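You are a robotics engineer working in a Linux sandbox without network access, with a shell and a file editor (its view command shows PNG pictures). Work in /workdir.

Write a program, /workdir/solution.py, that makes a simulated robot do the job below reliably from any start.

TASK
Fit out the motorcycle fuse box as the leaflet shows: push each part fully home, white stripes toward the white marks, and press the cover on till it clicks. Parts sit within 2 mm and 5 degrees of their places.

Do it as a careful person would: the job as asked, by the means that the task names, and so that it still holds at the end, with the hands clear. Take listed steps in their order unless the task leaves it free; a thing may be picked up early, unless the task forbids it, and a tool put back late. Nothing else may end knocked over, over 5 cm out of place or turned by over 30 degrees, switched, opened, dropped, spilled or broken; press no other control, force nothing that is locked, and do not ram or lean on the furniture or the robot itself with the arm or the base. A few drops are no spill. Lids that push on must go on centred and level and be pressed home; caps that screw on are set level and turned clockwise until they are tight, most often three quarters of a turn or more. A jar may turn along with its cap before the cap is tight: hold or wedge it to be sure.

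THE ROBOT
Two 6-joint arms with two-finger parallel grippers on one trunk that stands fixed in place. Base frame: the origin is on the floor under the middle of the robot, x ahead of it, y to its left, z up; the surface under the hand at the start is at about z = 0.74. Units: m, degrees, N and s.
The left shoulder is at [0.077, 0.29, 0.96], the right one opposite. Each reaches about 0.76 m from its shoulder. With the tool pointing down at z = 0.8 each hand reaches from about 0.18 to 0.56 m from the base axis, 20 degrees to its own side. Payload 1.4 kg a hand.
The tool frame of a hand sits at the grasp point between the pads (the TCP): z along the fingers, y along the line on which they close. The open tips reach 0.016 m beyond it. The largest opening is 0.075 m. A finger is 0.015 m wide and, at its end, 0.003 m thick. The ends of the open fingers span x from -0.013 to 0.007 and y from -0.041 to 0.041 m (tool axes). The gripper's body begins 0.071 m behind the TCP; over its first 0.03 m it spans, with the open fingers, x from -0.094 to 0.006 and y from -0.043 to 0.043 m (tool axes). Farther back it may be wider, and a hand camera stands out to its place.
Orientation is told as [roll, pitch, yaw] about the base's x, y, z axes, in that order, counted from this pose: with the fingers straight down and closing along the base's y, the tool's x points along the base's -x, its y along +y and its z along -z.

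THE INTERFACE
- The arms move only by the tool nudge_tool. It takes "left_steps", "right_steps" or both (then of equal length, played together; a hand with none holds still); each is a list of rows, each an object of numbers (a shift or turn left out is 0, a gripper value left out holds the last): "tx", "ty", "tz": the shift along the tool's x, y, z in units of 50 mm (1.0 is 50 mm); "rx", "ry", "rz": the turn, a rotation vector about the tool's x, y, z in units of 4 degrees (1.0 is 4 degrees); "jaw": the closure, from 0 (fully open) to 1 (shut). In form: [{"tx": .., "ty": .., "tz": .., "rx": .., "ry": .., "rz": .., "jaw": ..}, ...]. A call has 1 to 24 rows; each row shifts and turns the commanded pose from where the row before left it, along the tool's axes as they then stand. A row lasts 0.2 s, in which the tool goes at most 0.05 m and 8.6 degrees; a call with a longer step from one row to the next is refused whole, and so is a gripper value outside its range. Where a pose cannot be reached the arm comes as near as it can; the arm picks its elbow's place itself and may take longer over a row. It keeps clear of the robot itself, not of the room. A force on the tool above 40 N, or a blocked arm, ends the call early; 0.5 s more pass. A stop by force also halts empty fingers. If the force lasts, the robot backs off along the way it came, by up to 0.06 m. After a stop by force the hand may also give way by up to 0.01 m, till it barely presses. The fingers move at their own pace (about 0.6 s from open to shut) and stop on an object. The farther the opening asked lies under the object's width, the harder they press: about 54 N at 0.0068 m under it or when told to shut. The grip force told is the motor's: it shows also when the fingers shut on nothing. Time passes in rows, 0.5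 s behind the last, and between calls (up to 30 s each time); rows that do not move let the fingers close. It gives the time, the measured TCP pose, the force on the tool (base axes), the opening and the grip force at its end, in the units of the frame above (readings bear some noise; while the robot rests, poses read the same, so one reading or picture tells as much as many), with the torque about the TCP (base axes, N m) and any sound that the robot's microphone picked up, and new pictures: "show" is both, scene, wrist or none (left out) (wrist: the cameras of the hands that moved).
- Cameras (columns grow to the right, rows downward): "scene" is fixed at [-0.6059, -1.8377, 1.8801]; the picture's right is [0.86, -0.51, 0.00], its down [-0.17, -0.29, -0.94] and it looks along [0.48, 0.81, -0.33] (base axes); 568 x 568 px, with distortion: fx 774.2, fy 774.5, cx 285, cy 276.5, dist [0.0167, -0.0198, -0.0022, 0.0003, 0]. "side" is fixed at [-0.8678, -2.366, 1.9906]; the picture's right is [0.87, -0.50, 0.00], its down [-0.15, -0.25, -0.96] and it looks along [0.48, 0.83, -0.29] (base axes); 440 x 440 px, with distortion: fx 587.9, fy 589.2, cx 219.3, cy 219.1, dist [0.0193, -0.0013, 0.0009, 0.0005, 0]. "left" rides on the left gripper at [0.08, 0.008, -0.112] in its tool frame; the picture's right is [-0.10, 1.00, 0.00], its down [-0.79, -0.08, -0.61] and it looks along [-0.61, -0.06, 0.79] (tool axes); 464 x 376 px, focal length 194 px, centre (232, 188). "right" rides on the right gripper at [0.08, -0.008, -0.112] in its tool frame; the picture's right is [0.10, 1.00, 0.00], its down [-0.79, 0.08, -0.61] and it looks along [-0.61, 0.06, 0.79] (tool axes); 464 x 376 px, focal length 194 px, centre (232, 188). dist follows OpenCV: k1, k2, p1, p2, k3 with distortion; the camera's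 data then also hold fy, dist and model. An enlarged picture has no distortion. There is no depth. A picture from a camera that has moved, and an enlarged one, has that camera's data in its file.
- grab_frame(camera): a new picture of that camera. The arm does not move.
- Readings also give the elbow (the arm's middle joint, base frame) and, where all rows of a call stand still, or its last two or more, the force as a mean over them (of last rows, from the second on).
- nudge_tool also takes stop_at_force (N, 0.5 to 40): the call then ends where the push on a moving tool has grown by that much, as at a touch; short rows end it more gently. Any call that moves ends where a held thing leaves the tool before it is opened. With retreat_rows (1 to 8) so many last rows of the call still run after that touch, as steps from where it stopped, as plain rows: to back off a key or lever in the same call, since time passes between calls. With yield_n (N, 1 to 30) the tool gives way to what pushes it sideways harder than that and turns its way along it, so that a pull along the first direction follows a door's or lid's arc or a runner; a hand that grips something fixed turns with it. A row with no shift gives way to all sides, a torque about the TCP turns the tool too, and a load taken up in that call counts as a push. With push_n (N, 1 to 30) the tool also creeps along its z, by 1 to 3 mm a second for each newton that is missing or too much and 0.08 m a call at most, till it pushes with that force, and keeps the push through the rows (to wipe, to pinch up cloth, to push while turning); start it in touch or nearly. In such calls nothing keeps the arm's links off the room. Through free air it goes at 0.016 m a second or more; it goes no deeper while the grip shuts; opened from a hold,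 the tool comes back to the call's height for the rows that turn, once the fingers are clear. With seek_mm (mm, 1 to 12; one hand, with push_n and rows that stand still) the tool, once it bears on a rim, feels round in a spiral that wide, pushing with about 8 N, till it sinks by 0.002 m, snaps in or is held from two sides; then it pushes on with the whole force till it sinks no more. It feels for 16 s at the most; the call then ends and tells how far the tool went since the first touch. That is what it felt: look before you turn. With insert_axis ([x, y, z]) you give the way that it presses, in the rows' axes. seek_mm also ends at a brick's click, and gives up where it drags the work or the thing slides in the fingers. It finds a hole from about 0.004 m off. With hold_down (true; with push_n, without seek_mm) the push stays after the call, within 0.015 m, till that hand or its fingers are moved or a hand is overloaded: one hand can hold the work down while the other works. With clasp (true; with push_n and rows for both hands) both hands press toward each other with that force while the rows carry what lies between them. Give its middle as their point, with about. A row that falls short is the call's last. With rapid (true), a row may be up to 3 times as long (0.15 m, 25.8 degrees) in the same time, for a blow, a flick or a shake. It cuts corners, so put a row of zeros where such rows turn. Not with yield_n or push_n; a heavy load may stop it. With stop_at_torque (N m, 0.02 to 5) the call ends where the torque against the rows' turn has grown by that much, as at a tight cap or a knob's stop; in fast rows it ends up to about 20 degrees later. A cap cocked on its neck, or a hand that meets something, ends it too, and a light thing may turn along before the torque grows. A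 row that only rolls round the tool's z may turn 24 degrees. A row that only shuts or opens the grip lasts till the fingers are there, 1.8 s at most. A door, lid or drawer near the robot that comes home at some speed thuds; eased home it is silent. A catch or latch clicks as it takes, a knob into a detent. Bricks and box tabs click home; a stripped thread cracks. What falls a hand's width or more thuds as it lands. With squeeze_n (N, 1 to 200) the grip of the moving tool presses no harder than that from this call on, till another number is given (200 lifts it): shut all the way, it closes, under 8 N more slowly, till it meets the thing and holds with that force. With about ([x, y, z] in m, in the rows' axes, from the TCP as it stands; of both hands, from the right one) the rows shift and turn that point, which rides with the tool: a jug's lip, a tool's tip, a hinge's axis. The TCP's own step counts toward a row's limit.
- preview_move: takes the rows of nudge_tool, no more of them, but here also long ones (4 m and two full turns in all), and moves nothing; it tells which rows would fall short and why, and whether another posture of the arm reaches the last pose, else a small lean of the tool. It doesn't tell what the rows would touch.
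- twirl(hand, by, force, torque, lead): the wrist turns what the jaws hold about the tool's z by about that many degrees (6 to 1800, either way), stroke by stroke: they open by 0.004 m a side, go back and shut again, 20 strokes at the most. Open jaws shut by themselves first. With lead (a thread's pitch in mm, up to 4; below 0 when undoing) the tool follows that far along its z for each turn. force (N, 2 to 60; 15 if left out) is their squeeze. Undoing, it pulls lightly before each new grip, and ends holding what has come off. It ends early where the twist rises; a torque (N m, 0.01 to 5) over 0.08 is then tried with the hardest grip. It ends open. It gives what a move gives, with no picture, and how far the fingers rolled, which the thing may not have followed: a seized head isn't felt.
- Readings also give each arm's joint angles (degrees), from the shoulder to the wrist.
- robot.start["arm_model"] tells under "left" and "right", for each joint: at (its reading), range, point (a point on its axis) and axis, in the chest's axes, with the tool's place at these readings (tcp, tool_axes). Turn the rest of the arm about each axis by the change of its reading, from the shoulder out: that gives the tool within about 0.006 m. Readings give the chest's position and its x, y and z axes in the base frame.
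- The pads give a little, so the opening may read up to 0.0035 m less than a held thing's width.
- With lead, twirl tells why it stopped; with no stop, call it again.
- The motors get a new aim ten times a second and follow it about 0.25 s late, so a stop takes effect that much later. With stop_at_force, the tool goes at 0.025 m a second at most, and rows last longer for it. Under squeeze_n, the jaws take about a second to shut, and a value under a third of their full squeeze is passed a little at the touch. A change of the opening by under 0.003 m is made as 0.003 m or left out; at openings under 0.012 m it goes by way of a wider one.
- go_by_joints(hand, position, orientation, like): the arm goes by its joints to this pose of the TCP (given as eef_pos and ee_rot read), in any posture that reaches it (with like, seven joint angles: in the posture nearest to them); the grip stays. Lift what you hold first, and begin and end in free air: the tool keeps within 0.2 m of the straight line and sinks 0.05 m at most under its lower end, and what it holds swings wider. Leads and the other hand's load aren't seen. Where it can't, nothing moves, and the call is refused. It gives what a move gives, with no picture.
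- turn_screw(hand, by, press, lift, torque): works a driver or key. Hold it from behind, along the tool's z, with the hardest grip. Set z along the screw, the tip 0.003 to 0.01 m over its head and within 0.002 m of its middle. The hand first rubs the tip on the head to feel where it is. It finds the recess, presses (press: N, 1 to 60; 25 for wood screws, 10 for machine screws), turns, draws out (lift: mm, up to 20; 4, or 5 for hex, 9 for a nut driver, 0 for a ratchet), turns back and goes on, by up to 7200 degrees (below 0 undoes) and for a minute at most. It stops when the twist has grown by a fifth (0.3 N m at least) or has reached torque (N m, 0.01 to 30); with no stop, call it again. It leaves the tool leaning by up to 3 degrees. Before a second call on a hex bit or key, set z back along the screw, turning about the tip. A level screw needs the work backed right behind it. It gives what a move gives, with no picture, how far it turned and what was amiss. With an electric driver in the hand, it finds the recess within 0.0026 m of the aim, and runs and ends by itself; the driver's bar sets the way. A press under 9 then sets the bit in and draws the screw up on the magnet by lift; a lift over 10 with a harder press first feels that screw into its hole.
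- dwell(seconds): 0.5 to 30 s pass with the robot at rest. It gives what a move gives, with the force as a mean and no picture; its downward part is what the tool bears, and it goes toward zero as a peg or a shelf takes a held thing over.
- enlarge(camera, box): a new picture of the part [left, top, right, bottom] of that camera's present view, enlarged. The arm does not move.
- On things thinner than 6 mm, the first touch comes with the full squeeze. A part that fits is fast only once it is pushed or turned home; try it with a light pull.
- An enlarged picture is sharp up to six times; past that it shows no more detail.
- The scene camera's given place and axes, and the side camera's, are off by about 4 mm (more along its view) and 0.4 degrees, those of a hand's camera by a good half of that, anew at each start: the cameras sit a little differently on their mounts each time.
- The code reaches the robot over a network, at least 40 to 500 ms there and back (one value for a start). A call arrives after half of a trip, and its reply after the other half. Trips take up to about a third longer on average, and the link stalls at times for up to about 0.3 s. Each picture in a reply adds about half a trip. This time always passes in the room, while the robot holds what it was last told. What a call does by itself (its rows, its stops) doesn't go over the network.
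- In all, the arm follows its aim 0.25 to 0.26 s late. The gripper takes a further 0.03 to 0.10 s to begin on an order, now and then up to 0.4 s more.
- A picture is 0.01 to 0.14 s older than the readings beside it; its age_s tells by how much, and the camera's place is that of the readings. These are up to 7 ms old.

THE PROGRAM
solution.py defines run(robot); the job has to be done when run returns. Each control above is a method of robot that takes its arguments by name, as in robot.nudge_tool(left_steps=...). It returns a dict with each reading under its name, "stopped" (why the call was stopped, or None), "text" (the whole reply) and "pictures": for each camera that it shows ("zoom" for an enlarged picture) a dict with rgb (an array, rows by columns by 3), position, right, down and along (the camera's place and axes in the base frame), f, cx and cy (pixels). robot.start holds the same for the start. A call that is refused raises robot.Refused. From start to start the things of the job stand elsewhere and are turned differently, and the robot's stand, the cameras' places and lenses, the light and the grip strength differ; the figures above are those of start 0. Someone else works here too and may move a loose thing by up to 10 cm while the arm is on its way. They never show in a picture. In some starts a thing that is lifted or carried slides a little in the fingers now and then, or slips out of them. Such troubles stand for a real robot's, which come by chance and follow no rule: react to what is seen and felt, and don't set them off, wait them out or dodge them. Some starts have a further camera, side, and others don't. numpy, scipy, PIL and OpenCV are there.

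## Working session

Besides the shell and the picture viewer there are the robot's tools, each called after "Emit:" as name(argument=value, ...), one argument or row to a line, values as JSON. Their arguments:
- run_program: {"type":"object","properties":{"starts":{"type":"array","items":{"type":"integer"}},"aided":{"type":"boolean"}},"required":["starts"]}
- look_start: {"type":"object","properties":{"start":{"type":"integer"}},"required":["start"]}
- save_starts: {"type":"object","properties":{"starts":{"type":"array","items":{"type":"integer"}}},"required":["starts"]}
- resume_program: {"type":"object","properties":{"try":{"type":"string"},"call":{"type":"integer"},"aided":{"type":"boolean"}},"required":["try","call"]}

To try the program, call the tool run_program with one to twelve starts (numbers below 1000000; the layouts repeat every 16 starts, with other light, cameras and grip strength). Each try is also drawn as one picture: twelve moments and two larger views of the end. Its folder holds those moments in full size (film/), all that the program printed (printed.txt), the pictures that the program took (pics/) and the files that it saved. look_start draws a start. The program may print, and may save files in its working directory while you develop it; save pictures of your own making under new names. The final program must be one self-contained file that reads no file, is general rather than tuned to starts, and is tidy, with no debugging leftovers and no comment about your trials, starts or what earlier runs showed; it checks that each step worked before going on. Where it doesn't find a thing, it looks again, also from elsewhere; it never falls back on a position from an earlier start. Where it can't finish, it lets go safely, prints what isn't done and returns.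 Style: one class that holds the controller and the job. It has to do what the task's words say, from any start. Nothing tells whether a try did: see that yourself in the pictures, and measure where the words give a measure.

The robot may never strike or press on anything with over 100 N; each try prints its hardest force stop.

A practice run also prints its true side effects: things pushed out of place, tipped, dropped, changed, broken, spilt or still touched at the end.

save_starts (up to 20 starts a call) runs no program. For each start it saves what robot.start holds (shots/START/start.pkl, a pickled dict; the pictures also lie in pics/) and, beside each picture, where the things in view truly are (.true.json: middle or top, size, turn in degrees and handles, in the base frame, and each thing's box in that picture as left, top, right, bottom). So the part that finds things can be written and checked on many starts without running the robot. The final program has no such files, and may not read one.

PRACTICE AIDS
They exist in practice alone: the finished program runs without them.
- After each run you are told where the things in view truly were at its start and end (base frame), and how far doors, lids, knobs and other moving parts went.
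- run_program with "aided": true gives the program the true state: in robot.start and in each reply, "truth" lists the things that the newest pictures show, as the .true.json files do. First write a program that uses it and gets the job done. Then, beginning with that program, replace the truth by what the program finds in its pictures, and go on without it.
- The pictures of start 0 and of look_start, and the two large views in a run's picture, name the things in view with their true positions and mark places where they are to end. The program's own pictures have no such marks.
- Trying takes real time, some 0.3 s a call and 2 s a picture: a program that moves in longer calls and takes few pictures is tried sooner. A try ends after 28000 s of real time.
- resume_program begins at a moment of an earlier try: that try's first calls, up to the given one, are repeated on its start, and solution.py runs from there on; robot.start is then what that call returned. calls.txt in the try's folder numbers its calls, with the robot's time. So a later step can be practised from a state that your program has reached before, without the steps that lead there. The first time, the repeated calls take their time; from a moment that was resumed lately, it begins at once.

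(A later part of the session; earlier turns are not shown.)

Emit:
run_program(
  starts=[189,190,191,192,193,194,195,196,197,198,199,200],
)

```text
start 189: the program ran to its end; ended at 1856 s after 1231 calls; force stops 2, the hardest at 40 N; side effects: none; picture: runs/048_start189/film.png
truly, at the start (base frame, m): red blade fuse middle [0.355, 0.164, 0.742], turned 51.0 degrees; green blade fuse middle [0.357, 0.286, 0.742], turned -112.0 degrees; blue blade fuse middle [0.492, 0.196, 0.742], turned 143.0 degrees; orange blade fuse middle [0.333, 0.077, 0.742], turned 79.0 degrees; yellow blade fuse middle [0.41, 0.168, 0.742], turned 104.0 degrees; purple blade fuse middle [0.668, -0.038, 0.742], turned -161.0 degrees; black relay middle [0.385, -0.06, 0.754], turned -78.0 degrees; black relay middle [0.764, -0.064, 0.754], turned 29.0 degrees; black relay middle [0.48, -0.404, 0.754], turned -23.0 degrees; flasher can middle [0.585, 0.21, 0.755], turned -134.0 degrees; ignition module middle [0.616, -0.432, 0.752], turned 49.0 degrees; brown diode middle [0.412, 0.074, 0.746], turned 29.0 degrees; clear fuse cover middle [0.304, -0.169, 0.752], turned 70.0 degrees; fuse holder middle [0.535, 0.31, 0.748], turned -90.0 degrees; relay holder middle [0.545, -0.25, 0.748], turned -90.0 degrees
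truly, at the end (base frame, m): red blade fuse middle [0.51, 0.095, 0.777], turned -90.0 degrees; green blade fuse middle [0.51, 0.069, 0.777], turned 90.0 degrees; blue blade fuse middle [0.51, 0.043, 0.777], turned -90.0 degrees; orange blade fuse middle [0.51, 0.017, 0.777], turned 90.0 degrees; yellow blade fuse middle [0.51, -0.009, 0.777], turned 90.0 degrees; purple blade fuse middle [0.51, -0.035, 0.777], turned 90.0 degrees; black relay middle [0.562, 0.105, 0.782], turned -90.0 degrees; black relay middle [0.562, 0.055, 0.782], turned -91.0 degrees; black relay middle [0.562, 0.005, 0.782], turned -90.0 degrees; flasher can middle [0.562, -0.045, 0.786], turned -90.0 degrees; ignition module middle [0.614, 0.07, 0.79], turned -90.0 degrees; brown diode middle [0.614, -0.02, 0.779], turned -90.0 degrees; clear fuse cover middle [0.51, 0.03, 0.779], turned 90.0 degrees; fuse holder middle [0.535, 0.31, 0.748], turned -90.0 degrees; relay holder middle [0.545, -0.25, 0.748], turned -90.0 degrees
orange fuse: the fingers came up against something
All parts are home and the cover is on.

start 190: the program ran to its end; ended at 2286 s after 1351 calls; force stops 0; side effects: none; picture: runs/048_start190/film.png
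truly, at the start (base frame, m): red blade fuse middle [0.66, 0.265, 0.742], turned 164.0 degrees; green blade fuse middle [0.447, 0.199, 0.742], turned -169.0 degrees; blue blade fuse middle [0.593, 0.183, 0.742], turned -72.0 degrees; orange blade fuse middle [0.366, 0.114, 0.742], turned 54.0 degrees; yellow blade fuse middle [0.4, 0.194, 0.742], turned 100.0 degrees; purple blade fuse middle [0.546, 0.184, 0.742], turned -149.0 degrees; black relay middle [0.67, -0.011, 0.754], turned -73.0 degrees; black relay middle [0.391, 0.005, 0.754], turned -10.0 degrees; black relay middle [0.66, -0.163, 0.754], turned 28.0 degrees; flasher can middle [0.327, 0.26, 0.755], turned 26.0 degrees; ignition module middle [0.451, -0.399, 0.752], turned 67.0 degrees; brown diode middle [0.404, 0.053, 0.746], turned -124.0 degrees; clear fuse cover middle [0.353, -0.228, 0.752], turned 81.0 degrees; fuse holder middle [0.535, 0.31, 0.748], turned -90.0 degrees; relay holder middle [0.545, -0.25, 0.748], turned -90.0 degrees
truly, at the end (base frame, m): red blade fuse middle [0.51, 0.095, 0.777], turned -90.0 degrees; green blade fuse middle [0.51, 0.069, 0.777], turned 90.0 degrees; blue blade fuse middle [0.51, 0.043, 0.777], turned 90.0 degrees; orange blade fuse middle [0.51, 0.017, 0.777], turned -90.0 degrees; yellow blade fuse middle [0.51, -0.009, 0.777], turned -90.0 degrees; purple blade fuse middle [0.51, -0.035, 0.777], turned -90.0 degrees; black relay middle [0.562, 0.005, 0.782], turned -90.0 degrees; black relay middle [0.562, 0.105, 0.782], turned -91.0 degrees; black relay middle [0.562, 0.055, 0.782], turned -90.0 degrees; flasher can middle [0.562, -0.045, 0.786], turned -90.0 degrees; ignition module middle [0.614, 0.07, 0.79], turned -90.0 degrees; brown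 diode middle [0.614, -0.02, 0.779], turned 91.0 degrees; clear fuse cover middle [0.51, 0.03, 0.779], turned 90.0 degrees; fuse holder middle [0.535, 0.31, 0.748], turned -90.0 degrees; relay holder middle [0.545, -0.25, 0.748], turned -90.0 degrees
fan relay: stopped in row 15 (right hand): the held thing left the tool
ignition module: the part is not where it was
ignition module: stopped in row 6 (right hand): the held thing left the tool
All parts are home and the cover is on.

start 191: the program ran to its end; ended at 2786 s after 1469 calls; force stops 1, the hardest at 42 N; side effects: none; picture: runs/048_start191/film.png
truly, at the start (base frame, m): red blade fuse middle [0.479, 0.109, 0.742], turned 77.0 degrees; green blade fuse middle [0.549, 0.401, 0.742], turned -120.0 degrees; yellow blade fuse middle [0.471, 0.26, 0.742], turned 7.0 degrees; purple blade fuse middle [0.482, 0.067, 0.742], turned 11.0 degrees; black relay middle [0.435, -0.116, 0.754], turned 176.0 degrees; black relay middle [0.743, -0.382, 0.754], turned -160.0 degrees; black relay middle [0.756, -0.317, 0.754], turned 168.0 degrees; flasher can middle [0.361, 0.144, 0.755], turned -162.0 degrees; ignition module middle [0.715, -0.227, 0.752], turned 8.0 degrees; brown diode middle [0.336, 0.265, 0.746], turned 13.0 degrees; clear fuse cover middle [0.385, -0.014, 0.752], turned 24.0 degrees; relay holder middle [0.595, -0.3, 0.748], turned -90.0 degrees
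truly, at the end (base frame, m): red blade fuse middle [0.56, 0.045, 0.777], turned 90.0 degrees; green blade fuse middle [0.56, 0.019, 0.777], turned 90.0 degrees; blue blade fuse middle [0.56, -0.007, 0.777], turned -90.0 degrees; orange blade fuse middle [0.56, -0.033, 0.777], turned 90.0 degrees; yellow blade fuse middle [0.56, -0.059, 0.777], turned -90.0 degrees; purple blade fuse middle [0.56, -0.085, 0.777], turned 90.0 degrees; black relay middle [0.612, 0.055, 0.783], turned -90.0 degrees; black relay middle [0.612, 0.005, 0.782], turned -89.0 degrees; black relay middle [0.611, -0.045, 0.783], turned -90.0 degrees; flasher can middle [0.612, -0.095, 0.786], turned -89.0 degrees; ignition module middle [0.664, 0.02, 0.79], turned -90.0 degrees; brown diode middle [0.664, -0.07, 0.779], turned -91.0 degrees; clear fuse cover middle [0.56, -0.02, 0.779], turned 90.0 degrees; relay holder middle [0.595, -0.3, 0.748], turned -90.0 degrees; fuse holder middle [0.585, 0.26, 0.748], turned -90.0 degrees
ignition module: it does not go down
lights relay: stopped in row 18 (right hand): the held thing left the tool
cover: it does not go down
All parts are home and the cover is on.

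start 192: the program ran to its end; ended at 2271 s after 1511 calls; force stops 0; side effects: none; picture: runs/048_start192/film.png
truly, at the start (base frame, m): red blade fuse middle [0.584, 0.049, 0.742], turned 146.0 degrees; green blade fuse middle [0.474, 0.023, 0.742], turned 66.0 degrees; blue blade fuse middle [0.535, 0.074, 0.742], turned -63.0 degrees; orange blade fuse middle [0.366, 0.062, 0.742], turned 164.0 degrees; yellow blade fuse middle [0.647, 0.092, 0.742], turned 160.0 degrees; purple blade fuse middle [0.664, -0.16, 0.742], turned -157.0 degrees; black relay middle [0.346, -0.029, 0.754], turned 33.0 degrees; black relay middle [0.414, -0.271, 0.754], turned -54.0 degrees; black relay middle [0.406, -0.381, 0.754], turned 33.0 degrees; flasher can middle [0.519, 0.324, 0.755], turned -34.0 degrees; ignition module middle [0.421, -0.491, 0.752], turned -148.0 degrees; brown diode middle [0.414, 0.222, 0.746], turned 95.0 degrees; clear fuse cover middle [0.35, -0.137, 0.752], turned -13.0 degrees; fuse holder middle [0.535, 0.16, 0.748], turned -90.0 degrees; relay holder middle [0.545, -0.4, 0.748], turned -90.0 degrees
truly, at the end (base frame, m): red blade fuse middle [0.51, -0.055, 0.777], turned -90.0 degrees; green blade fuse middle [0.51, -0.081, 0.777], turned 90.0 degrees; blue blade fuse middle [0.51, -0.107, 0.777], turned 90.0 degrees; orange blade fuse middle [0.51, -0.133, 0.777], turned -90.0 degrees; yellow blade fuse middle [0.51, -0.159, 0.777], turned -90.0 degrees; purple blade fuse middle [0.51, -0.185, 0.777], turned 90.0 degrees; black relay middle [0.562, -0.145, 0.782], turned -90.0 degrees; black relay middle [0.562, -0.045, 0.783], turned -91.0 degrees; black relay middle [0.562, -0.095, 0.782], turned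 -90.0 degrees; flasher can middle [0.562, -0.195, 0.786], turned -90.0 degrees; ignition module middle [0.614, -0.08, 0.791], turned -90.0 degrees; brown diode middle [0.614, -0.17, 0.779], turned -90.0 degrees; clear fuse cover middle [0.51, -0.12, 0.779], turned 90.0 degrees; relay holder middle [0.545, -0.4, 0.748], turned -90.0 degrees
flasher: it does not enter its socket
red fuse: the fingers came up against something
All parts are home and the cover is on.

start 193: the program ran to its end; ended at 1994 s after 1368 calls; force stops 2, the hardest at 40 N; side effects: none; picture: runs/048_start193/film.png
truly, at the start (base frame, m): red blade fuse middle [0.494, 0.194, 0.742], turned -45.0 degrees; green blade fuse middle [0.436, 0.206, 0.742], turned 146.0 degrees; blue blade fuse middle [0.435, 0.034, 0.742], turned -157.0 degrees; orange blade fuse middle [0.393, 0.008, 0.742], turned -108.0 degrees; yellow blade fuse middle [0.326, 0.086, 0.742], turned -91.0 degrees; purple blade fuse middle [0.588, 0.494, 0.742], turned -82.0 degrees; black relay middle [0.686, -0.206, 0.754], turned 66.0 degrees; black relay middle [0.689, 0.013, 0.754], turned -58.0 degrees; black relay middle [0.376, -0.327, 0.754], turned -136.0 degrees; flasher can middle [0.32, 0.161, 0.755], turned -173.0 degrees; ignition module middle [0.59, -0.25, 0.772], turned -90.0 degrees; brown diode middle [0.38, 0.358, 0.746], turned -161.0 degrees; clear fuse cover middle [0.356, -0.097, 0.752], turned -126.0 degrees; relay holder middle [0.545, -0.25, 0.748], turned -90.0 degrees; fuse holder middle [0.535, 0.31, 0.748], turned -90.0 degrees
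truly, at the end (base frame, m): red blade fuse middle [0.51, 0.095, 0.777], turned -90.0 degrees; green blade fuse middle [0.51, 0.069, 0.777], turned -90.0 degrees; blue blade fuse middle [0.51, 0.043, 0.777], turned 90.0 degrees; orange blade fuse middle [0.51, 0.017, 0.777], turned 90.0 degrees; yellow blade fuse middle [0.51, -0.009, 0.777], turned -90.0 degrees; purple blade fuse middle [0.51, -0.035, 0.777], turned 90.0 degrees; black relay middle [0.562, 0.105, 0.782], turned -90.0 degrees; black relay middle [0.562, 0.005, 0.782], turned -90.0 degrees; black relay middle [0.562, 0.055, 0.782], turned -90.0 degrees; flasher can middle [0.562, -0.045, 0.786], turned -89.0 degrees; ignition module middle [0.613, 0.07, 0.791], turned -90.0 degrees; brown diode middle [0.614, -0.02, 0.779], turned 90.0 degrees; clear fuse cover middle [0.51, 0.03, 0.779], turned -90.0 degrees; fuse holder middle [0.535, 0.31, 0.748], turned -90.0 degrees; relay holder middle [0.545, -0.25, 0.748], turned -90.0 degrees
ignition module: it does not go down
All parts are home and the cover is on.

start 194: the program ran to its end; ended at 3676 s after 2204 calls; force stops 1, the hardest at 40 N; side effects: none; picture: runs/048_start194/film.png
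truly, at the start (base frame, m): red blade fuse middle [0.442, 0.268, 0.742], turned -10.0 degrees; green blade fuse middle [0.408, 0.051, 0.742], turned -174.0 degrees; blue blade fuse middle [0.465, 0.16, 0.742], turned 180.0 degrees; orange blade fuse middle [0.638, 0.343, 0.742], turned -160.0 degrees; purple blade fuse middle [0.458, -0.159, 0.742], turned 179.0 degrees; black relay middle [0.488, -0.462, 0.754], turned -63.0 degrees; black relay middle [0.566, -0.23, 0.754], turned 162.0 degrees; black relay middle [0.492, -0.522, 0.754], turned 133.0 degrees; flasher can middle [0.358, 0.14, 0.755], turned -78.0 degrees; ignition module middle [0.737, -0.292, 0.752], turned -22.0 degrees; brown diode middle [0.464, 0.211, 0.746], turned -116.0 degrees; clear fuse cover middle [0.384, -0.153, 0.752], turned 93.0 degrees; fuse holder middle [0.585, 0.21, 0.748], turned -90.0 degrees; relay holder middle [0.595, -0.35, 0.748], turned -90.0 degrees
truly, at the end (base frame, m): red blade fuse middle [0.56, -0.005, 0.777], turned 90.0 degrees; green blade fuse middle [0.56, -0.031, 0.777], turned 90.0 degrees; blue blade fuse middle [0.56, -0.057, 0.777], turned 90.0 degrees; orange blade fuse middle [0.56, -0.083, 0.777], turned 90.0 degrees; yellow blade fuse middle [0.56, -0.109, 0.777], turned 90.0 degrees; purple blade fuse middle [0.56, -0.135, 0.777], turned -90.0 degrees; black relay middle [0.612, -0.045, 0.783], turned -90.0 degrees; black relay middle [0.612, 0.005, 0.783], turned -90.0 degrees; black relay middle [0.612, -0.095, 0.782], turned -90.0 degrees; flasher can middle [0.612, -0.145, 0.786], turned -91.0 degrees; ignition module middle [0.664, -0.032, 0.792], turned -90.0 degrees; brown diode middle [0.664, -0.12, 0.779], turned -90.0 degrees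; clear fuse cover middle [0.56, -0.07, 0.779], turned -90.0 degrees; relay holder middle [0.595, -0.35, 0.748], turned -90.0 degrees
ignition module: stopped in row 6 (right hand): the held thing left the tool
flasher: stopped in row 20 (right hand): the held thing left the tool
flasher: it is out of reach
flasher: the fingers came down on something
orange fuse: the part is not where it was
cover: stopped in row 4 (right hand): the held thing left the tool
cover: it does not enter its socket
cover: it does not enter its socket
All parts are home and the cover is on.

start 195: the program ran to its end; ended at 2154 s after 1379 calls; force stops 1, the hardest at 40 N; side effects: none; picture: runs/048_start195/film.png
truly, at the start (base frame, m): green blade fuse middle [0.582, 0.05, 0.742], turned -175.0 degrees; blue blade fuse middle [0.538, 0.041, 0.742], turned 165.0 degrees; orange blade fuse middle [0.401, -0.084, 0.742], turned -102.0 degrees; yellow blade fuse middle [0.456, 0.078, 0.742], turned -3.0 degrees; black relay middle [0.426, -0.208, 0.754], turned 127.0 degrees; black relay middle [0.44, -0.442, 0.754], turned 75.0 degrees; black relay middle [0.621, -0.549, 0.754], turned 157.0 degrees; flasher can middle [0.357, 0.235, 0.755], turned -94.0 degrees; ignition module middle [0.44, -0.299, 0.752], turned 96.0 degrees; brown diode middle [0.481, 0.257, 0.746], turned -145.0 degrees; clear fuse cover middle [0.339, -0.114, 0.752], turned -95.0 degrees; fuse holder middle [0.585, 0.16, 0.748], turned -90.0 degrees; relay holder middle [0.595, -0.4, 0.748], turned -90.0 degrees
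truly, at the end (base frame, m): red blade fuse middle [0.56, -0.055, 0.777], turned 90.0 degrees; green blade fuse middle [0.56, -0.081, 0.777], turned 90.0 degrees; blue blade fuse middle [0.56, -0.107, 0.777], turned 90.0 degrees; orange blade fuse middle [0.56, -0.133, 0.777], turned -90.0 degrees; yellow blade fuse middle [0.56, -0.159, 0.777], turned -90.0 degrees; purple blade fuse middle [0.56, -0.185, 0.777], turned 90.0 degrees; black relay middle [0.612, -0.045, 0.782], turned -90.0 degrees; black relay middle [0.611, -0.095, 0.783], turned -90.0 degrees; black relay middle [0.612, -0.145, 0.782], turned -90.0 degrees; flasher can middle [0.611, -0.195, 0.786], turned -90.0 degrees; ignition module middle [0.664, -0.08, 0.791], turned -90.0 degrees; brown diode middle [0.664, -0.17, 0.779], turned -89.0 degrees; clear fuse cover middle [0.56, -0.12, 0.779], turned 90.0 degrees; relay holder middle [0.595, -0.4, 0.748], turned -90.0 degrees
red fuse: the part is not where it was
red fuse: it is out of reach
All parts are home and the cover is on.

start 196: the program ran to its end; ended at 2453 s after 1577 calls; force stops 1, the hardest at 42 N; side effects: none; picture: runs/048_start196/film.png
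truly, at the start (base frame, m): red blade fuse middle [0.37, 0.115, 0.742], turned 129.0 degrees; green blade fuse middle [0.472, -0.02, 0.742], turned -48.0 degrees; blue blade fuse middle [0.73, 0.25, 0.742], turned 144.0 degrees; orange blade fuse middle [0.383, 0.0, 0.742], turned -147.0 degrees; yellow blade fuse middle [0.532, 0.103, 0.742], turned 157.0 degrees; purple blade fuse middle [0.708, 0.065, 0.742], turned 69.0 degrees; black relay middle [0.425, -0.303, 0.754], turned 0.0 degrees; black relay middle [0.573, -0.207, 0.756], turned -90.0 degrees; black relay middle [0.464, -0.368, 0.754], turned 149.0 degrees; flasher can middle [0.706, 0.151, 0.755], turned -179.0 degrees; ignition module middle [0.674, -0.249, 0.759], turned -27.0 degrees; brown diode middle [0.456, 0.329, 0.746], turned 162.0 degrees; clear fuse cover middle [0.438, -0.148, 0.752], turned 68.0 degrees; fuse holder middle [0.585, 0.21, 0.748], turned -90.0 degrees; relay holder middle [0.595, -0.35, 0.748], turned -90.0 degrees
truly, at the end (base frame, m): red blade fuse middle [0.56, -0.005, 0.777], turned 90.0 degrees; green blade fuse middle [0.56, -0.031, 0.777], turned -90.0 degrees; blue blade fuse middle [0.56, -0.057, 0.777], turned 90.0 degrees; orange blade fuse middle [0.56, -0.083, 0.777], turned 90.0 degrees; yellow blade fuse middle [0.56, -0.109, 0.778], turned 90.0 degrees; purple blade fuse middle [0.56, -0.135, 0.777], turned -90.0 degrees; black relay middle [0.612, -0.045, 0.783], turned -91.0 degrees; black relay middle [0.612, 0.004, 0.783], turned -90.0 degrees; black relay middle [0.612, -0.095, 0.782], turned -90.0 degrees; flasher can middle [0.612, -0.145, 0.786], turned -90.0 degrees; ignition module middle [0.663, -0.03, 0.791], turned -90.0 degrees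; brown diode middle [0.664, -0.12, 0.779], turned -90.0 degrees; clear fuse cover middle [0.56, -0.07, 0.779], turned -90.0 degrees; relay holder middle [0.595, -0.351, 0.748], turned -90.0 degrees; fuse holder middle [0.585, 0.21, 0.748], turned -90.0 degrees
ignition module: stopped in row 5 (right hand): the held thing left the tool
ignition module: stopped in row 4 (right hand): the held thing left the tool
ignition module: it does not go down
ignition module: out of reach
green fuse: the fingers came up against something
blue fuse: the fingers came up against something
cover: it does not go down
All parts are home and the cover is on.

start 197: the program ran to its end; ended at 2464 s after 1477 calls; force stops 2, the hardest at 42 N; side effects: none; picture: runs/048_start197/film.png
truly, at the start (base frame, m): green blade fuse middle [0.423, -0.144, 0.742], turned 58.0 degrees; orange blade fuse middle [0.364, -0.112, 0.742], turned -145.0 degrees; yellow blade fuse middle [0.485, -0.014, 0.742], turned -122.0 degrees; purple blade fuse middle [0.245, -0.032, 0.742], turned 147.0 degrees; black relay middle [0.401, -0.365, 0.754], turned 49.0 degrees; black relay middle [0.435, -0.429, 0.754], turned -84.0 degrees; black relay middle [0.375, -0.215, 0.754], turned 156.0 degrees; flasher can middle [0.496, 0.255, 0.755], turned 137.0 degrees; ignition module middle [0.314, -0.303, 0.752], turned -101.0 degrees; brown diode middle [0.543, 0.011, 0.746], turned -134.0 degrees; clear fuse cover middle [0.362, -0.015, 0.752], turned -4.0 degrees; fuse holder middle [0.535, 0.11, 0.748], turned -90.0 degrees; relay holder middle [0.545, -0.45, 0.748], turned -90.0 degrees
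truly, at the end (base frame, m): red blade fuse middle [0.51, -0.105, 0.777], turned 90.0 degrees; green blade fuse middle [0.51, -0.131, 0.777], turned -90.0 degrees; blue blade fuse middle [0.51, -0.157, 0.777], turned -90.0 degrees; orange blade fuse middle [0.51, -0.183, 0.777], turned 90.0 degrees; yellow blade fuse middle [0.51, -0.209, 0.777], turned -90.0 degrees; purple blade fuse middle [0.51, -0.235, 0.777], turned -90.0 degrees; black relay middle [0.562, -0.195, 0.782], turned -90.0 degrees; black relay middle [0.562, -0.145, 0.782], turned -90.0 degrees; black relay middle [0.562, -0.095, 0.782], turned -90.0 degrees; flasher can middle [0.562, -0.245, 0.786], turned -91.0 degrees; ignition module middle [0.614, -0.13, 0.791], turned -90.0 degrees; brown diode middle [0.614, -0.22, 0.779], turned -90.0 degrees; clear fuse cover middle [0.51, -0.17, 0.779], turned -90.0 degrees; relay holder middle [0.545, -0.45, 0.748], turned -90.0 degrees
blue fuse: the fingers missed the part
blue fuse: the fingers missed the part
flasher: it does not go down
red fuse: the fingers came up against something
red fuse: the fingers came up against something
red fuse: the fingers came up against something
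All parts are home and the cover is on.

start 198: the program ran to its end; ended at 2311 s after 1290 calls; force stops 0; side effects: none; picture: runs/048_start198/film.png
truly, at the start (base frame, m): red blade fuse middle [0.368, 0.273, 0.742], turned 74.0 degrees; green blade fuse middle [0.418, 0.151, 0.742], turned -67.0 degrees; blue blade fuse middle [0.417, 0.037, 0.742], turned 89.0 degrees; yellow blade fuse middle [0.487, 0.313, 0.742], turned 163.0 degrees; purple blade fuse middle [0.641, 0.1, 0.742], turned 51.0 degrees; black relay middle [0.372, -0.279, 0.754], turned -150.0 degrees; black relay middle [0.727, -0.275, 0.754], turned -38.0 degrees; black relay middle [0.493, -0.234, 0.754], turned -65.0 degrees; flasher can middle [0.695, 0.07, 0.755], turned 86.0 degrees; ignition module middle [0.541, -0.215, 0.754], turned 112.0 degrees; brown diode middle [0.527, 0.098, 0.746], turned -169.0 degrees; clear fuse cover middle [0.322, -0.076, 0.752], turned 43.0 degrees; fuse holder middle [0.535, 0.21, 0.748], turned -90.0 degrees; relay holder middle [0.545, -0.35, 0.748], turned -90.0 degrees
truly, at the end (base frame, m): red blade fuse middle [0.51, -0.005, 0.777], turned 90.0 degrees; green blade fuse middle [0.51, -0.031, 0.777], turned 90.0 degrees; blue blade fuse middle [0.51, -0.057, 0.777], turned 90.0 degrees; orange blade fuse middle [0.51, -0.083, 0.777], turned -90.0 degrees; yellow blade fuse middle [0.51, -0.109, 0.777], turned 90.0 degrees; purple blade fuse middle [0.51, -0.135, 0.777], turned -90.0 degrees; black relay middle [0.562, -0.095, 0.783], turned -90.0 degrees; black relay middle [0.562, -0.045, 0.782], turned -90.0 degrees; black relay middle [0.562, 0.005, 0.782], turned -90.0 degrees; flasher can middle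 [0.562, -0.145, 0.786], turned -90.0 degrees; ignition module middle [0.614, -0.031, 0.791], turned -90.0 degrees; brown diode middle [0.614, -0.12, 0.779], turned -90.0 degrees; clear fuse cover middle [0.51, -0.07, 0.779], turned -90.0 degrees; relay holder middle [0.545, -0.35, 0.748], turned -90.0 degrees; fuse holder middle [0.535, 0.21, 0.748], turned -90.0 degrees
lights relay: the part is not where it was
All parts are home and the cover is on.

start 199: the program ran to its end; ended at 2055 s after 1327 calls; force stops 1, the hardest at 40 N; side effects: none; picture: runs/048_start199/film.png
truly, at the start (base frame, m): red blade fuse middle [0.551, 0.095, 0.742], turned -38.0 degrees; green blade fuse middle [0.623, 0.106, 0.742], turned -33.0 degrees; blue blade fuse middle [0.485, 0.319, 0.742], turned -52.0 degrees; orange blade fuse middle [0.36, 0.194, 0.742], turned 46.0 degrees; yellow blade fuse middle [0.518, 0.133, 0.742], turned 118.0 degrees; purple blade fuse middle [0.691, 0.062, 0.742], turned 97.0 degrees; black relay middle [0.329, -0.209, 0.754], turned 33.0 degrees; black relay middle [0.682, -0.103, 0.754], turned 122.0 degrees; black relay middle [0.69, -0.3, 0.754], turned -45.0 degrees; flasher can middle [0.302, 0.261, 0.755], turned -141.0 degrees; ignition module middle [0.38, -0.353, 0.752], turned -168.0 degrees; brown diode middle [0.484, 0.078, 0.746], turned 55.0 degrees; clear fuse cover middle [0.382, -0.046, 0.752], turned 108.0 degrees; fuse holder middle [0.535, 0.21, 0.748], turned -90.0 degrees; relay holder middle [0.545, -0.35, 0.748], turned -90.0 degrees
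truly, at the end (base frame, m): red blade fuse middle [0.51, -0.005, 0.777], turned -90.0 degrees; green blade fuse middle [0.51, -0.031, 0.777], turned 90.0 degrees; blue blade fuse middle [0.51, -0.057, 0.777], turned -90.0 degrees; orange blade fuse middle [0.51, -0.083, 0.777], turned 90.0 degrees; yellow blade fuse middle [0.51, -0.109, 0.777], turned -90.0 degrees; purple blade fuse middle [0.51, -0.135, 0.777], turned -90.0 degrees; black relay middle [0.562, 0.005, 0.782], turned -90.0 degrees; black relay middle [0.562, -0.095, 0.782], turned -90.0 degrees; black relay middle [0.562, -0.045, 0.782], turned -90.0 degrees; flasher can middle [0.562, -0.145, 0.786], turned -89.0 degrees; ignition module middle [0.614, -0.031, 0.791], turned -90.0 degrees; brown diode middle [0.614, -0.12, 0.779], turned -90.0 degrees; clear fuse cover middle [0.51, -0.07, 0.779], turned -90.0 degrees; relay holder middle [0.545, -0.35, 0.748], turned -90.0 degrees; fuse holder middle [0.535, 0.21, 0.748], turned -90.0 degrees
lights relay: stopped in row 1 (left hand): the force on the tool passed its limit at 40 N (the readings are from after the stop)
green fuse: the fingers came up against something
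green fuse: the fingers came up against something
yellow fuse: the fingers came up against something
yellow fuse: the fingers came up against something
All parts are home and the cover is on.

start 200: the program ran to its end; ended at 2261 s after 1355 calls; force stops 1, the hardest at 40 N; side effects: none; picture: runs/048_start200/film.png
truly, at the start (base frame, m): red blade fuse middle [0.409, 0.067, 0.742], turned -39.0 degrees; green blade fuse middle [0.417, 0.324, 0.742], turned 110.0 degrees; blue blade fuse middle [0.453, 0.121, 0.742], turned -90.0 degrees; orange blade fuse middle [0.415, 0.008, 0.742], turned -92.0 degrees; yellow blade fuse middle [0.411, 0.152, 0.742], turned 65.0 degrees; purple blade fuse middle [0.494, 0.072, 0.742], turned 108.0 degrees; black relay middle [0.57, -0.219, 0.754], turned 179.0 degrees; black relay middle [0.673, -0.324, 0.754], turned -57.0 degrees; black relay middle [0.297, -0.166, 0.754], turned 151.0 degrees; flasher can middle [0.353, 0.18, 0.755], turned -24.0 degrees; ignition module middle [0.445, -0.205, 0.754], turned -9.0 degrees; brown diode middle [0.686, -0.091, 0.746], turned -84.0 degrees; clear fuse cover middle [0.345, -0.086, 0.752], turned 174.0 degrees; relay holder middle [0.545, -0.35, 0.748], turned -90.0 degrees; fuse holder middle [0.535, 0.21, 0.748], turned -90.0 degrees
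truly, at the end (base frame, m): red blade fuse middle [0.51, -0.005, 0.777], turned -90.0 degrees; green blade fuse middle [0.51, -0.031, 0.777], turned -90.0 degrees; blue blade fuse middle [0.51, -0.057, 0.777], turned 90.0 degrees; orange blade fuse middle [0.51, -0.083, 0.777], turned 90.0 degrees; yellow blade fuse middle [0.51, -0.109, 0.777], turned 90.0 degrees; purple blade fuse middle [0.51, -0.135, 0.777], turned -90.0 degrees; black relay middle [0.562, -0.095, 0.783], turned -91.0 degrees; black relay middle [0.562, 0.005, 0.782], turned -90.0 degrees; black relay middle [0.562, -0.045, 0.782], turned -90.0 degrees; flasher can middle [0.562, -0.145, 0.786], turned -90.0 degrees; ignition module middle [0.614, -0.03, 0.791], turned -90.0 degrees; brown diode middle [0.614, -0.12, 0.779], turned -90.0 degrees; clear fuse cover middle [0.51, -0.07, 0.779], turned 90.0 degrees; relay holder middle [0.545, -0.35, 0.748], turned -90.0 degrees; fuse holder middle [0.535, 0.21, 0.748], turned -90.0 degrees
All parts are home and the cover is on.
```

```bash
cd /workdir && md5sum solution.py dev/solution_048.py && ls runs/048_start194 && ls runs/048_start194/film && cat runs/048_start194/printed.txt && ls runs/048_start194/pics | wc -l && ls runs/048_start194/pics | tail -5
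```

```text
0bf3f76a897d3797aaa0fb6003526832  solution.py
0bf3f76a897d3797aaa0fb6003526832  dev/solution_048.py
calls.txt
film
film.png
pics
printed.txt
solution.py
00_0s.png
01_77s.png
02_183s.png
03_288s.png
04_590s.png
05_903s.png
06_1242s.png
07_1713s.png
08_2335s.png
09_2731s.png
10_3188s.png
11_3676s.png
ignition module: stopped in row 6 (right hand): the held thing left the tool
flasher: stopped in row 20 (right hand): the held thing left the tool
flasher: it is out of reach
flasher: the fingers came down on something
orange fuse: the part is not where it was
cover: stopped in row 4 (right hand): the held thing left the tool
cover: it does not enter its socket
cover: it does not enter its socket
All parts are home and the cover is on.
1204
991_zoom.png
994_zoom.json
994_zoom.png
999_zoom.json
999_zoom.png
```

```bash
cd /workdir && cat src/k_steps.py
```

```text
    # ------------------------------------------------------------ handling parts

    def close_on(self, hand, part, hold, place):
        """Shuts the fingers on a part at this pose, which squares it up between them."""
        self.grip(hand, 0, squeeze_n=20 if hold.askew else SQUEEZE.get(part.kind, 200))
        width = self.opening(hand)
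        if not (0.4 * hold.width if hold.askew else hold.width - 4.5 * MM) < width < hold.width + 2.5 * MM:
            self.grip(hand, hold.width + 8 * MM)
            raise Trouble("the fingers missed the part")
        miss = twist_to(hold.pose, inverse(place) @ self.tool(hand))
        closing = hold.pose[:3, 1]
        miss = np.r_[miss[:3] - closing * (miss[:3] @ closing), closing * (miss[3:] @ closing)]
        hand.load, hand.grasp = part, inverse(nudged(hold.pose, miss))
        hand.width = width if hold.askew else hold.width

    def let_go(self, hand, opening):
        if hand.load:
            hand.load.pose, hand.load = self.place_of(hand.load), None
        self.grip(hand, opening)

    def lift(self, hand, height=RISE):
        self.line(hand, shifted(self.tool(hand), height * EZ))

    def lower(self, hand, height):
        """Takes the tool straight down to about this height, unless it comes to bear on something first."""
        for _ in range(3):
            drop = self.tool(hand)[2, 3] - height
            if (drop < 0.8 * MM or self.force(hand)[2] > 9
                    or self.line(hand, shifted(self.tool(hand), -drop * EZ), 0.002, stop_at_force=16)):
                return

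    def come_down_on(self, part, pick):
        """Brings open fingers round a part on the table, by eye."""
        hand, hold = pick.hand, pick.hold
        self.park(self.other(hand))
        self.travel(hand, shifted(part.pose @ hold.pose, RISE * EZ), pick.opening)
        part.pose = self.track(hand, part, part.pose, belief((3, 3, 1.5), (1.5, 1.5, 6)), 7 * MM)
        self.line(hand, shifted(part.pose @ hold.pose, NEAR * EZ), stop_at_force=20)
        part.pose = self.track(hand, part, part.pose, belief(1.2, (1, 1, 3)), 3 * MM)
        goal = part.pose @ hold.pose
        tips = apply(goal, self.gripper(hand).solids[0].points)[:, 2].min()
        on_table = tips < apply(part.pose, part.shape.corners)[:, 2].min() + 1.5 * MM
        self.settle(hand, shifted(goal, 10 * MM * EZ), (1, 1, 4))
        self.lower(hand, goal[2, 3] - 2 * MM * on_table)
        if not on_table:
            self.settle(hand, goal, (1.2, 1.2, 1.8), 3)
        if self.tool(hand)[2, 3] > goal[2, 3] + 4 * MM:
            raise Trouble("the fingers came down on something")

    def pick_up(self, part, pick):
        self.come_down_on(part, pick)
        self.close_on(pick.hand, part, pick.hold, part.pose)
        show_facets(part, False)
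        self.lift(pick.hand)

    def hand_over(self, giver, way):
        part, taker, take = giver.load, self.other(giver), way.take
        self.park(taker)
        self.travel(giver, way.meeting @ inverse(giver.grasp))
        self.check_grasp(giver)
        self.travel(taker, drawn_back(self.place_of(part) @ take.pose, RISE), take.width + 0.010)
        if not self.allowed(taker, [self.links_for(taker, drawn_back(self.place_of(part) @ take.pose, -4 * MM))]):
            raise Trouble("the arms would meet")
        place = self.track(taker, part, self.place_of(part), belief(2, 2), 7 * MM)
        giver.grasp = inverse(self.tool(giver)) @ place
        self.line(taker, drawn_back(place @ take.pose, 0.018))
        place = self.track(taker, part, self.place_of(part), belief(1.2, 1.5), 3 * MM, sure=False)
        giver.grasp = inverse(self.tool(giver)) @ place
        self.settle(taker, drawn_back(place @ take.pose, 0.014), 1.3, 4)
        self.line(taker, place @ take.pose, 0.004, stop_at_force=18)
        for _ in range(2):
            self.settle(taker, self.place_of(part) @ take.pose, 1.0, 3)
            if (inverse(self.tool(taker)) @ self.place_of(part) @ take.pose)[2, 3] > 4 * MM:
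                raise Trouble("the fingers came up against something")
        self.close_on(taker, part, take, self.place_of(part))
        giver.load = None
        self.grip(giver, giver.width + 8 * MM)
        self.line(giver, drawn_back(self.tool(giver), RISE))

    def lay_down(self, hand, place, opening):
        goal = place @ inverse(hand.grasp)
        self.park(self.other(hand))
        self.travel(hand, shifted(goal, RISE * EZ))
        self.line(hand, shifted(goal, 8 * MM * EZ), stop_at_force=16)
        self.lower(hand, goal[2, 3] - MM)
        part = hand.load
        self.let_go(hand, opening)
        part.pose = place
        self.lift(hand)

    def snapped(self):
        """Whether something was heard to snap in, and not to come out again."""
        sounds = " ".join(self.heard)
        return max(sounds.rfind("snap"), sounds.rfind("click")) > sounds.rfind("pop")

    def push(self, hand, forces):
        """Pushes down harder and harder till something snaps home or the arm stops, then eases off."""
        try:
            for force in forces:
                if not self.snapped():
                    self.bear(hand, force)
        except Trouble:
            self.command(hand, [])
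        for _ in range(4):
            if self.force(hand)[2] > 6:
                self.bear(hand, max(3, self.force(hand)[2] - 18))

    def aim_over(self, hand, goal, cameras):
        """Brings the held part to a pose over the box, by eye."""
        self.line(hand, goal @ inverse(hand.grasp))
        for _ in range(5):
            self.settle(hand, goal @ inverse(hand.grasp), (0.6, 0.5, 1.5))
            miss = self.measure_over(hand, goal, cameras)
            if (np.abs(miss) < np.r_[0.9 * MM, 0.7 * MM, 3 * MM, np.full(3, 1.8 * DEG)]).all():
                return

    def enter(self, hand, seat, cameras):
        """Sets the held part into the mouth of its socket."""
        part, offset = hand.load, np.zeros(3)
        for _ in range(5):
            self.aim_over(hand, shifted(seat, offset + (part.length + 2.5 * MM) * EZ), cameras)
            self.lower(hand, self.tool(hand)[2, 3] + seat[2, 3] + 0.5 * part.length - self.place_of(part)[2, 3])
            miss = self.measure_over(hand, seat, cameras, 3 * MM)
            aside, sunk = np.linalg.norm(miss[:2]), part.length - miss[2]
            if aside < 1.9 * MM and (sunk > 1.6 * MM if part.kind == "cover" else sunk > 0.3 * MM or aside < MM):
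                return
            offset = 0.5 * (offset - np.r_[miss[:2], 0].clip(-2 * MM, 2 * MM))
            self.lift(hand, 0.01)
        raise Trouble("it does not enter its socket")

    def insert(self, hand, way):
        """Pushes the held part home and lets go. The cover, which is held lightly, may be left for a fingertip."""
        part, watcher = hand.load, self.other(hand)
        part.misses += 1
        self.park(watcher)
        self.travel(hand, shifted(way.seat, (part.length + 0.022) * EZ) @ inverse(hand.grasp))
        cameras = [hand] + [watcher] * self.watch(watcher, part, way.seat)
        self.measure_over(hand, way.seat, cameras)
        self.heard.clear()
        self.enter(hand, way.seat, cameras)
        pushing = hand.links - GIVE * (PUSHES[-2] * EZ @ self.slopes(hand))
        if not self.allowed(hand, [pushing]) and self.parked(watcher):
            cameras = [hand]
        self.push(hand, PUSHES[:3] if part.kind == "cover" else PUSHES)
        if not self.snapped():
            height = self.measure_over(hand, way.seat, cameras, 3 * MM)[2]
            if part.kind != "cover" or height > 3.8 * MM:
                raise Trouble("it does not go down")
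        part.home, part.presses = self.snapped(), 0 if self.snapped() else 3
        self.let_go(hand, way.opening)
        part.pose = way.seat
        self.lift(hand)
        self.check_seat(part, way.seat, cameras)

    def check_seat(self, part, seat, cameras):
        """Looks how a part stands in its socket. One that has snapped in, but stands a little high, gets a press."""
        place = self.place_over_box(part, cameras, 6 * MM)
        if place is None:
            return
        miss = twist_to(seat, place)
        if not part.home:
            part.pose, part.presses = place, part.presses if np.linalg.norm(miss[:2]) < 2.4 * MM else 0
        elif len(cameras) > 1 and (miss[2] > 1.5 * MM or np.linalg.norm(miss[3:5]) > 2.7 * DEG):
            part.pose, part.presses, part.home = place, 1, miss[2] < 4 * MM

    def touch_down(self, hand, part, touch):
        """Sets shut fingertips down on a part, by eye."""
        self.park(self.other(hand))
        touch = inverse(part.pose) @ touch
        self.travel(hand, shifted(part.pose @ touch, RISE * EZ), 0)
        part.pose = self.track(hand, part, part.pose, belief(2.5, 1.5), 6 * MM)
        self.line(hand, shifted(part.pose @ touch, 0.012 * EZ), stop_at_force=20)
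        part.pose = self.track(hand, part, part.pose, belief(1.2, 1), 3 * MM, sure=False)
        self.settle(hand, shifted(part.pose @ touch, 5 * MM * EZ), (1.2, 1, 2.5))
        self.lower(hand, (part.pose @ touch)[2, 3] - 3 * MM)

    def nearest_seat(self, part):
        return min((self.box.pose @ seat for seat in seats_of(part)), key=lambda seat: apart(seat, part.pose)[1])

    def press(self, part):
        """Presses a part that stands in its socket home with a fingertip."""
        part.presses -= 1
        seat, top = self.nearest_seat(part), np.array([0, 0, part.body[:, 2].max()])
        if part.kind == "cover":
            top[1] = (-0.05, 0.05, 0)[part.presses]
        touches = self.fingertip_poses(part, apply(part.pose, top))
        if not touches:
            raise Trouble("no fingertip gets to it")
        hand, touch = touches[0]
        self.heard.clear()
        self.touch_down(hand, part, touch)
        self.push(hand, PUSHES[:4] if part.home else PUSHES)
        part.home = part.home or self.snapped()
        if part.home:
            part.pose, part.presses = seat, 0
        self.lift(hand)
        self.check_seat(part, seat, [hand])

    def drag(self, part, plan):
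        """Slides a part that is too far away to be picked up along the table, under a fingertip."""
        self.touch_down(plan.hand, part, plan.touch)
        goal = self.tool(plan.hand)[:3, 3] + plan.shift
        for share in (1 / 3, 1 / 2, 1):
            self.bear(plan.hand, 11)
            tool = self.tool(plan.hand)
            self.line(plan.hand, shifted(tool, share * (goal - tool[:3, 3]) * (1, 1, 0)), 0.004)
        self.bear(plan.hand, 0)
        self.lift(plan.hand)
        part.pose = shifted(part.pose, plan.shift)
        self.forget(part)
```

```bash
cd /workdir && cat src/m_job.py
```

```text
    # ------------------------------------------------------------ getting out of trouble

    def withdraw(self, hand):
        """Takes a hand out of close quarters, upward or back along its fingers."""
        tool, things = self.tool(hand), self.obstacles(hand)

        def gap(place):
            load = room(hand.load.shape, place @ hand.grasp, things).min() if hand.load else 1.0
            return min(self.clearance(hand, place, things), load)

        if gap(tool) < 15 * MM:
            ways = [RISE * unit(way) for way in (EZ, -tool[:3, 2], EZ - tool[:3, 2])]
            ways = [way for way in ways if self.spare(hand, shifted(tool, way)) > -5 * DEG] or ways
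            way = max(ways, key=lambda way: sum(gap(shifted(tool, share * way)) for share in (0.15, 0.3, 0.6, 1)))
            self.line(hand, shifted(tool, way))

    def free(self, hand):
        """Takes a hand out of trouble. It lets go of what it should not hold, and of what is caught."""
        width = self.opening(hand)
        if hand.load and self.still_holds(hand):
            try:
                return self.withdraw(hand)
            except Trouble as trouble:
                if "force" not in str(trouble) and "blocked" not in str(trouble):
                    return
        if hand.load or (width > MM and self.reading[hand.name + "_finger_force"] > 5):
            self.let_go(hand, width + 8 * MM)
        self.withdraw(hand)

    def recover(self, part=None):
        """Frees the hands, and forgets what is in doubt about the part that was being worked on."""
        for hand in sorted(self.hands, key=lambda hand: hand.load is not None):
            self.shunned.append((hand, hand.links))
            with contextlib.suppress(Trouble):
                self.command(hand, [], still=2)
                self.free(hand)
        if part and not (part.home or part.presses or self.holder_of(part)):
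            self.forget(part)

    def attempt(self, tries, step, *arguments, part=None):
        """Repeats a step, recovering from each trouble, till it goes through. Tells whether it did."""
        self.shunned = []
        for _ in range(tries):
            try:
                step(*arguments)
                return True
            except (Trouble, ValueError, IndexError, cv2.error) as trouble:
                print(f"{part.name if part else step.__name__}: {str(trouble).partition(';')[0]}")
                self.recover(part)
        return False

    def put_aside(self, hand):
        """Lays down the held part wherever that can be done: flat, or else tilted as it is."""
        if not hand.load:
            return
        part, hold = hand.load, inverse(hand.grasp)
        things = self.things(part, *self.hands) + self.furniture
        for up in sorted(resting_axes(part), key=lambda up: up @ hold[:3, 2]) + [self.place_of(part)[2, :3], EZ]:
            places, costs = self.free_places(part, up)
            places[:, 2, 3] += 2 * MM
            costs = costs + self.strain(hand, places @ hold)
            ways = [(*self.access(hand, places[k] @ hold, hand.width, things), k) for k in np.argsort(costs)[:20]]
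            cost, opening, k = min(ways, key=lambda way: way[0] + costs[way[2]], default=(np.inf, None, None))
            if np.isfinite(cost):
                self.lay_down(hand, places[k], opening)
                return self.forget(part)
        raise Trouble("there is no place to lay the part")

    def set_down(self, hand):
        """Lowers the held part straight down till it bears on something, and lets go."""
        part = hand.load
        if part:
            self.lower(hand, self.tool(hand)[2, 3] + TABLE - apply(self.place_of(part), part.shape.corners)[:, 2].min())
            self.let_go(hand, hand.width + 8 * MM)
            self.forget(part)
            self.lift(hand)

    def empty_hands(self):
        """Lays down whatever a hand still holds: on a free spot, or else just where it is."""
        for hand in self.hands:
            if hand.load and not self.attempt(4, self.put_aside, hand):
                self.attempt(3, self.set_down, hand)

    # ------------------------------------------------------------ the job

    def learn_hand(self, hand):
        """Measures the errors of one arm and its camera."""
        self.park(self.other(hand))
        self.find_fingers(hand)
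        self.find_box(hand)
        self.calibrate(hand)
        if self.leaflet.pose is None:
            self.find_leaflet(hand)
            self.furniture.append((CLUTTER, self.box.pose))

    def find(self, part):
        """Makes sure where a loose part lies now, and what lies round it."""
        if part.pose is None and part.vain_searches >= 5:
            raise Trouble("it is lost")
        near = part.last_seen if part.pose is None else np.r_[apply(part.pose, part.middle)[:2], TABLE]
        self.survey(self.box.pose[:3, 3] - 0.15 * EX if near is None else near, part)
        if part.pose is None and not self.search_box(part):
            part.vain_searches += 1
            raise Trouble("it was not found")
        part.seat_holds = {}

    def plan_move(self, part, found):
        firsts = self.first_picks(part, part.pose, found)
        if not firsts or firsts[0].cost > 2:
            firsts += self.first_picks(part, part.pose, self.table_holds(part, askew=True))
        return self.best_move(part, firsts, found)

    def move(self, part, plan):
        """Takes a part to a better place on the table: by this plan, or under a fingertip if its hold is poor."""
        poor = not plan or (part.kind in KEYED and plan.pick.cost > 2.5 + 0.4 * part.moves)
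        slide = poor and not self.over_box(part.pose[:3, 3]) and self.best_drag(part)
        if not (plan or slide):
            raise Trouble("it is out of reach")
        part.moves += 1
        if slide:
            return self.drag(part, slide)
        hand = plan.pick.hand
        self.pick_up(part, plan.pick)
        if not plan.pick.hold.askew:
            self.check_grasp(hand)
        if plan.place is None:
            return self.put_aside(hand)
        self.lay_down(hand, plan.place, plan.opening)
        if plan.pick.hold.askew or part.kind == "flasher":
            self.forget(part)

    def shut_in(self, part):
        """Whether a part lies where no hand gets hold of it once the box is filled."""
        if part.pose is None or part.pose[0, 3] < self.box.pose[0, 3]:
            return False
        self.furniture.append((shape([block((-52, 75), (-92, 92), (0, 76))]), self.box.pose))
        firsts = self.first_picks(part, part.pose, self.table_holds(part), 1)
        self.furniture.pop()
        return not firsts

    def bring_out(self, part):
        """Brings a part from behind the box while that is still empty."""
        for _ in range(4):
            if self.holder_of(part):
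                self.put_aside(self.holder_of(part))
            self.find(part)
            if not self.shut_in(part):
                return
            self.move(part, self.plan_move(part, self.table_holds(part)))

    def fetch(self, part):
        """Takes a loose part into a hand, or first to where it can be taken better."""
        self.find(part)
        found = self.table_holds(part)
        pick = self.best_pick(part, part.pose, found)
        plan = None if pick and pick.cost < 4 + 2 * part.moves else self.plan_move(part, found)
        miss = twist_to(self.nearest_seat(part), part.pose)
        if not pick and np.linalg.norm(miss[:2]) < 3 * MM and np.linalg.norm(miss[3:]) < 6 * DEG:
            part.presses = 3
        elif not pick or (plan and plan.cost < pick.cost):
            self.move(part, plan)
        else:
            part.handings = part.misses = 0
            self.pick_up(part, pick)

    def carry_on(self, hand):
        """Takes a held part a step further: into its socket, into the other hand, or back to the table."""
        part = hand.load
        if not self.check_grasp(hand):
            self.park(hand)
            if not self.check_grasp(hand):
                return self.put_aside(hand)
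        hold = hold_at(part, inverse(hand.grasp), hand.width)
        way = self.seating(hand, part, hold)
        if way.cost > 2 + 2 * part.handings and part.handings < 4:
            way = self.onward(hand, part, hold)
        if not np.isfinite(way.cost) or part.misses == 3:
            self.shunned += [(hand, self.links_for(hand, self.box.pose @ seat @ hold.pose)) for seat in seats_of(part)]
            self.put_aside(hand)
        elif way.take:
            part.handings += 1
            self.hand_over(hand, way)
        else:
            self.insert(hand, way)

    def fit(self, part):
        """Gets a part home from wherever it is."""
        part.seat_holds = {}
        for _ in range(12):
            if self.holder_of(part):
                self.carry_on(self.holder_of(part))
            elif part.presses:
                self.press(part)
            elif part.home:
                return
            else:
                self.fetch(part)
        raise Trouble("it does not go home")

    def fit_all(self):
        """Fits the parts in the leaflet's order, tries any left over again, and puts the cover over a full set of fuses."""
        self.attempt(3, self.survey, self.box.pose[:3, 3] - 0.15 * EX)
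        for part in sorted(filter(self.shut_in, self.parts), key=lambda part: part.pose[0, 3]):
            self.attempt(5, self.bring_out, part, part=part)
            self.empty_hands()
        *plugs, cover = self.parts
        for part, tries in [(part, 10) for part in plugs] + [(part, 4) for part in plugs] + [(cover, 12)]:
            if part is not cover or all(fuse.home for fuse in plugs if fuse.kind == "fuse"):
                self.attempt(tries, self.fit, part, part=part)
            self.empty_hands()

    def do_job(self):
        if all(self.attempt(3, self.learn_hand, hand) for hand in self.hands):
            self.fit_all()
        for hand in self.hands:
            self.attempt(3, self.park, hand)
        missing = [part.name for part in self.parts if not part.home]
        print("Not done: " + ", ".join(missing) if missing else "All parts are home and the cover is on.")


def run(robot):
    FuseBoxFitter(robot).do_job()
```

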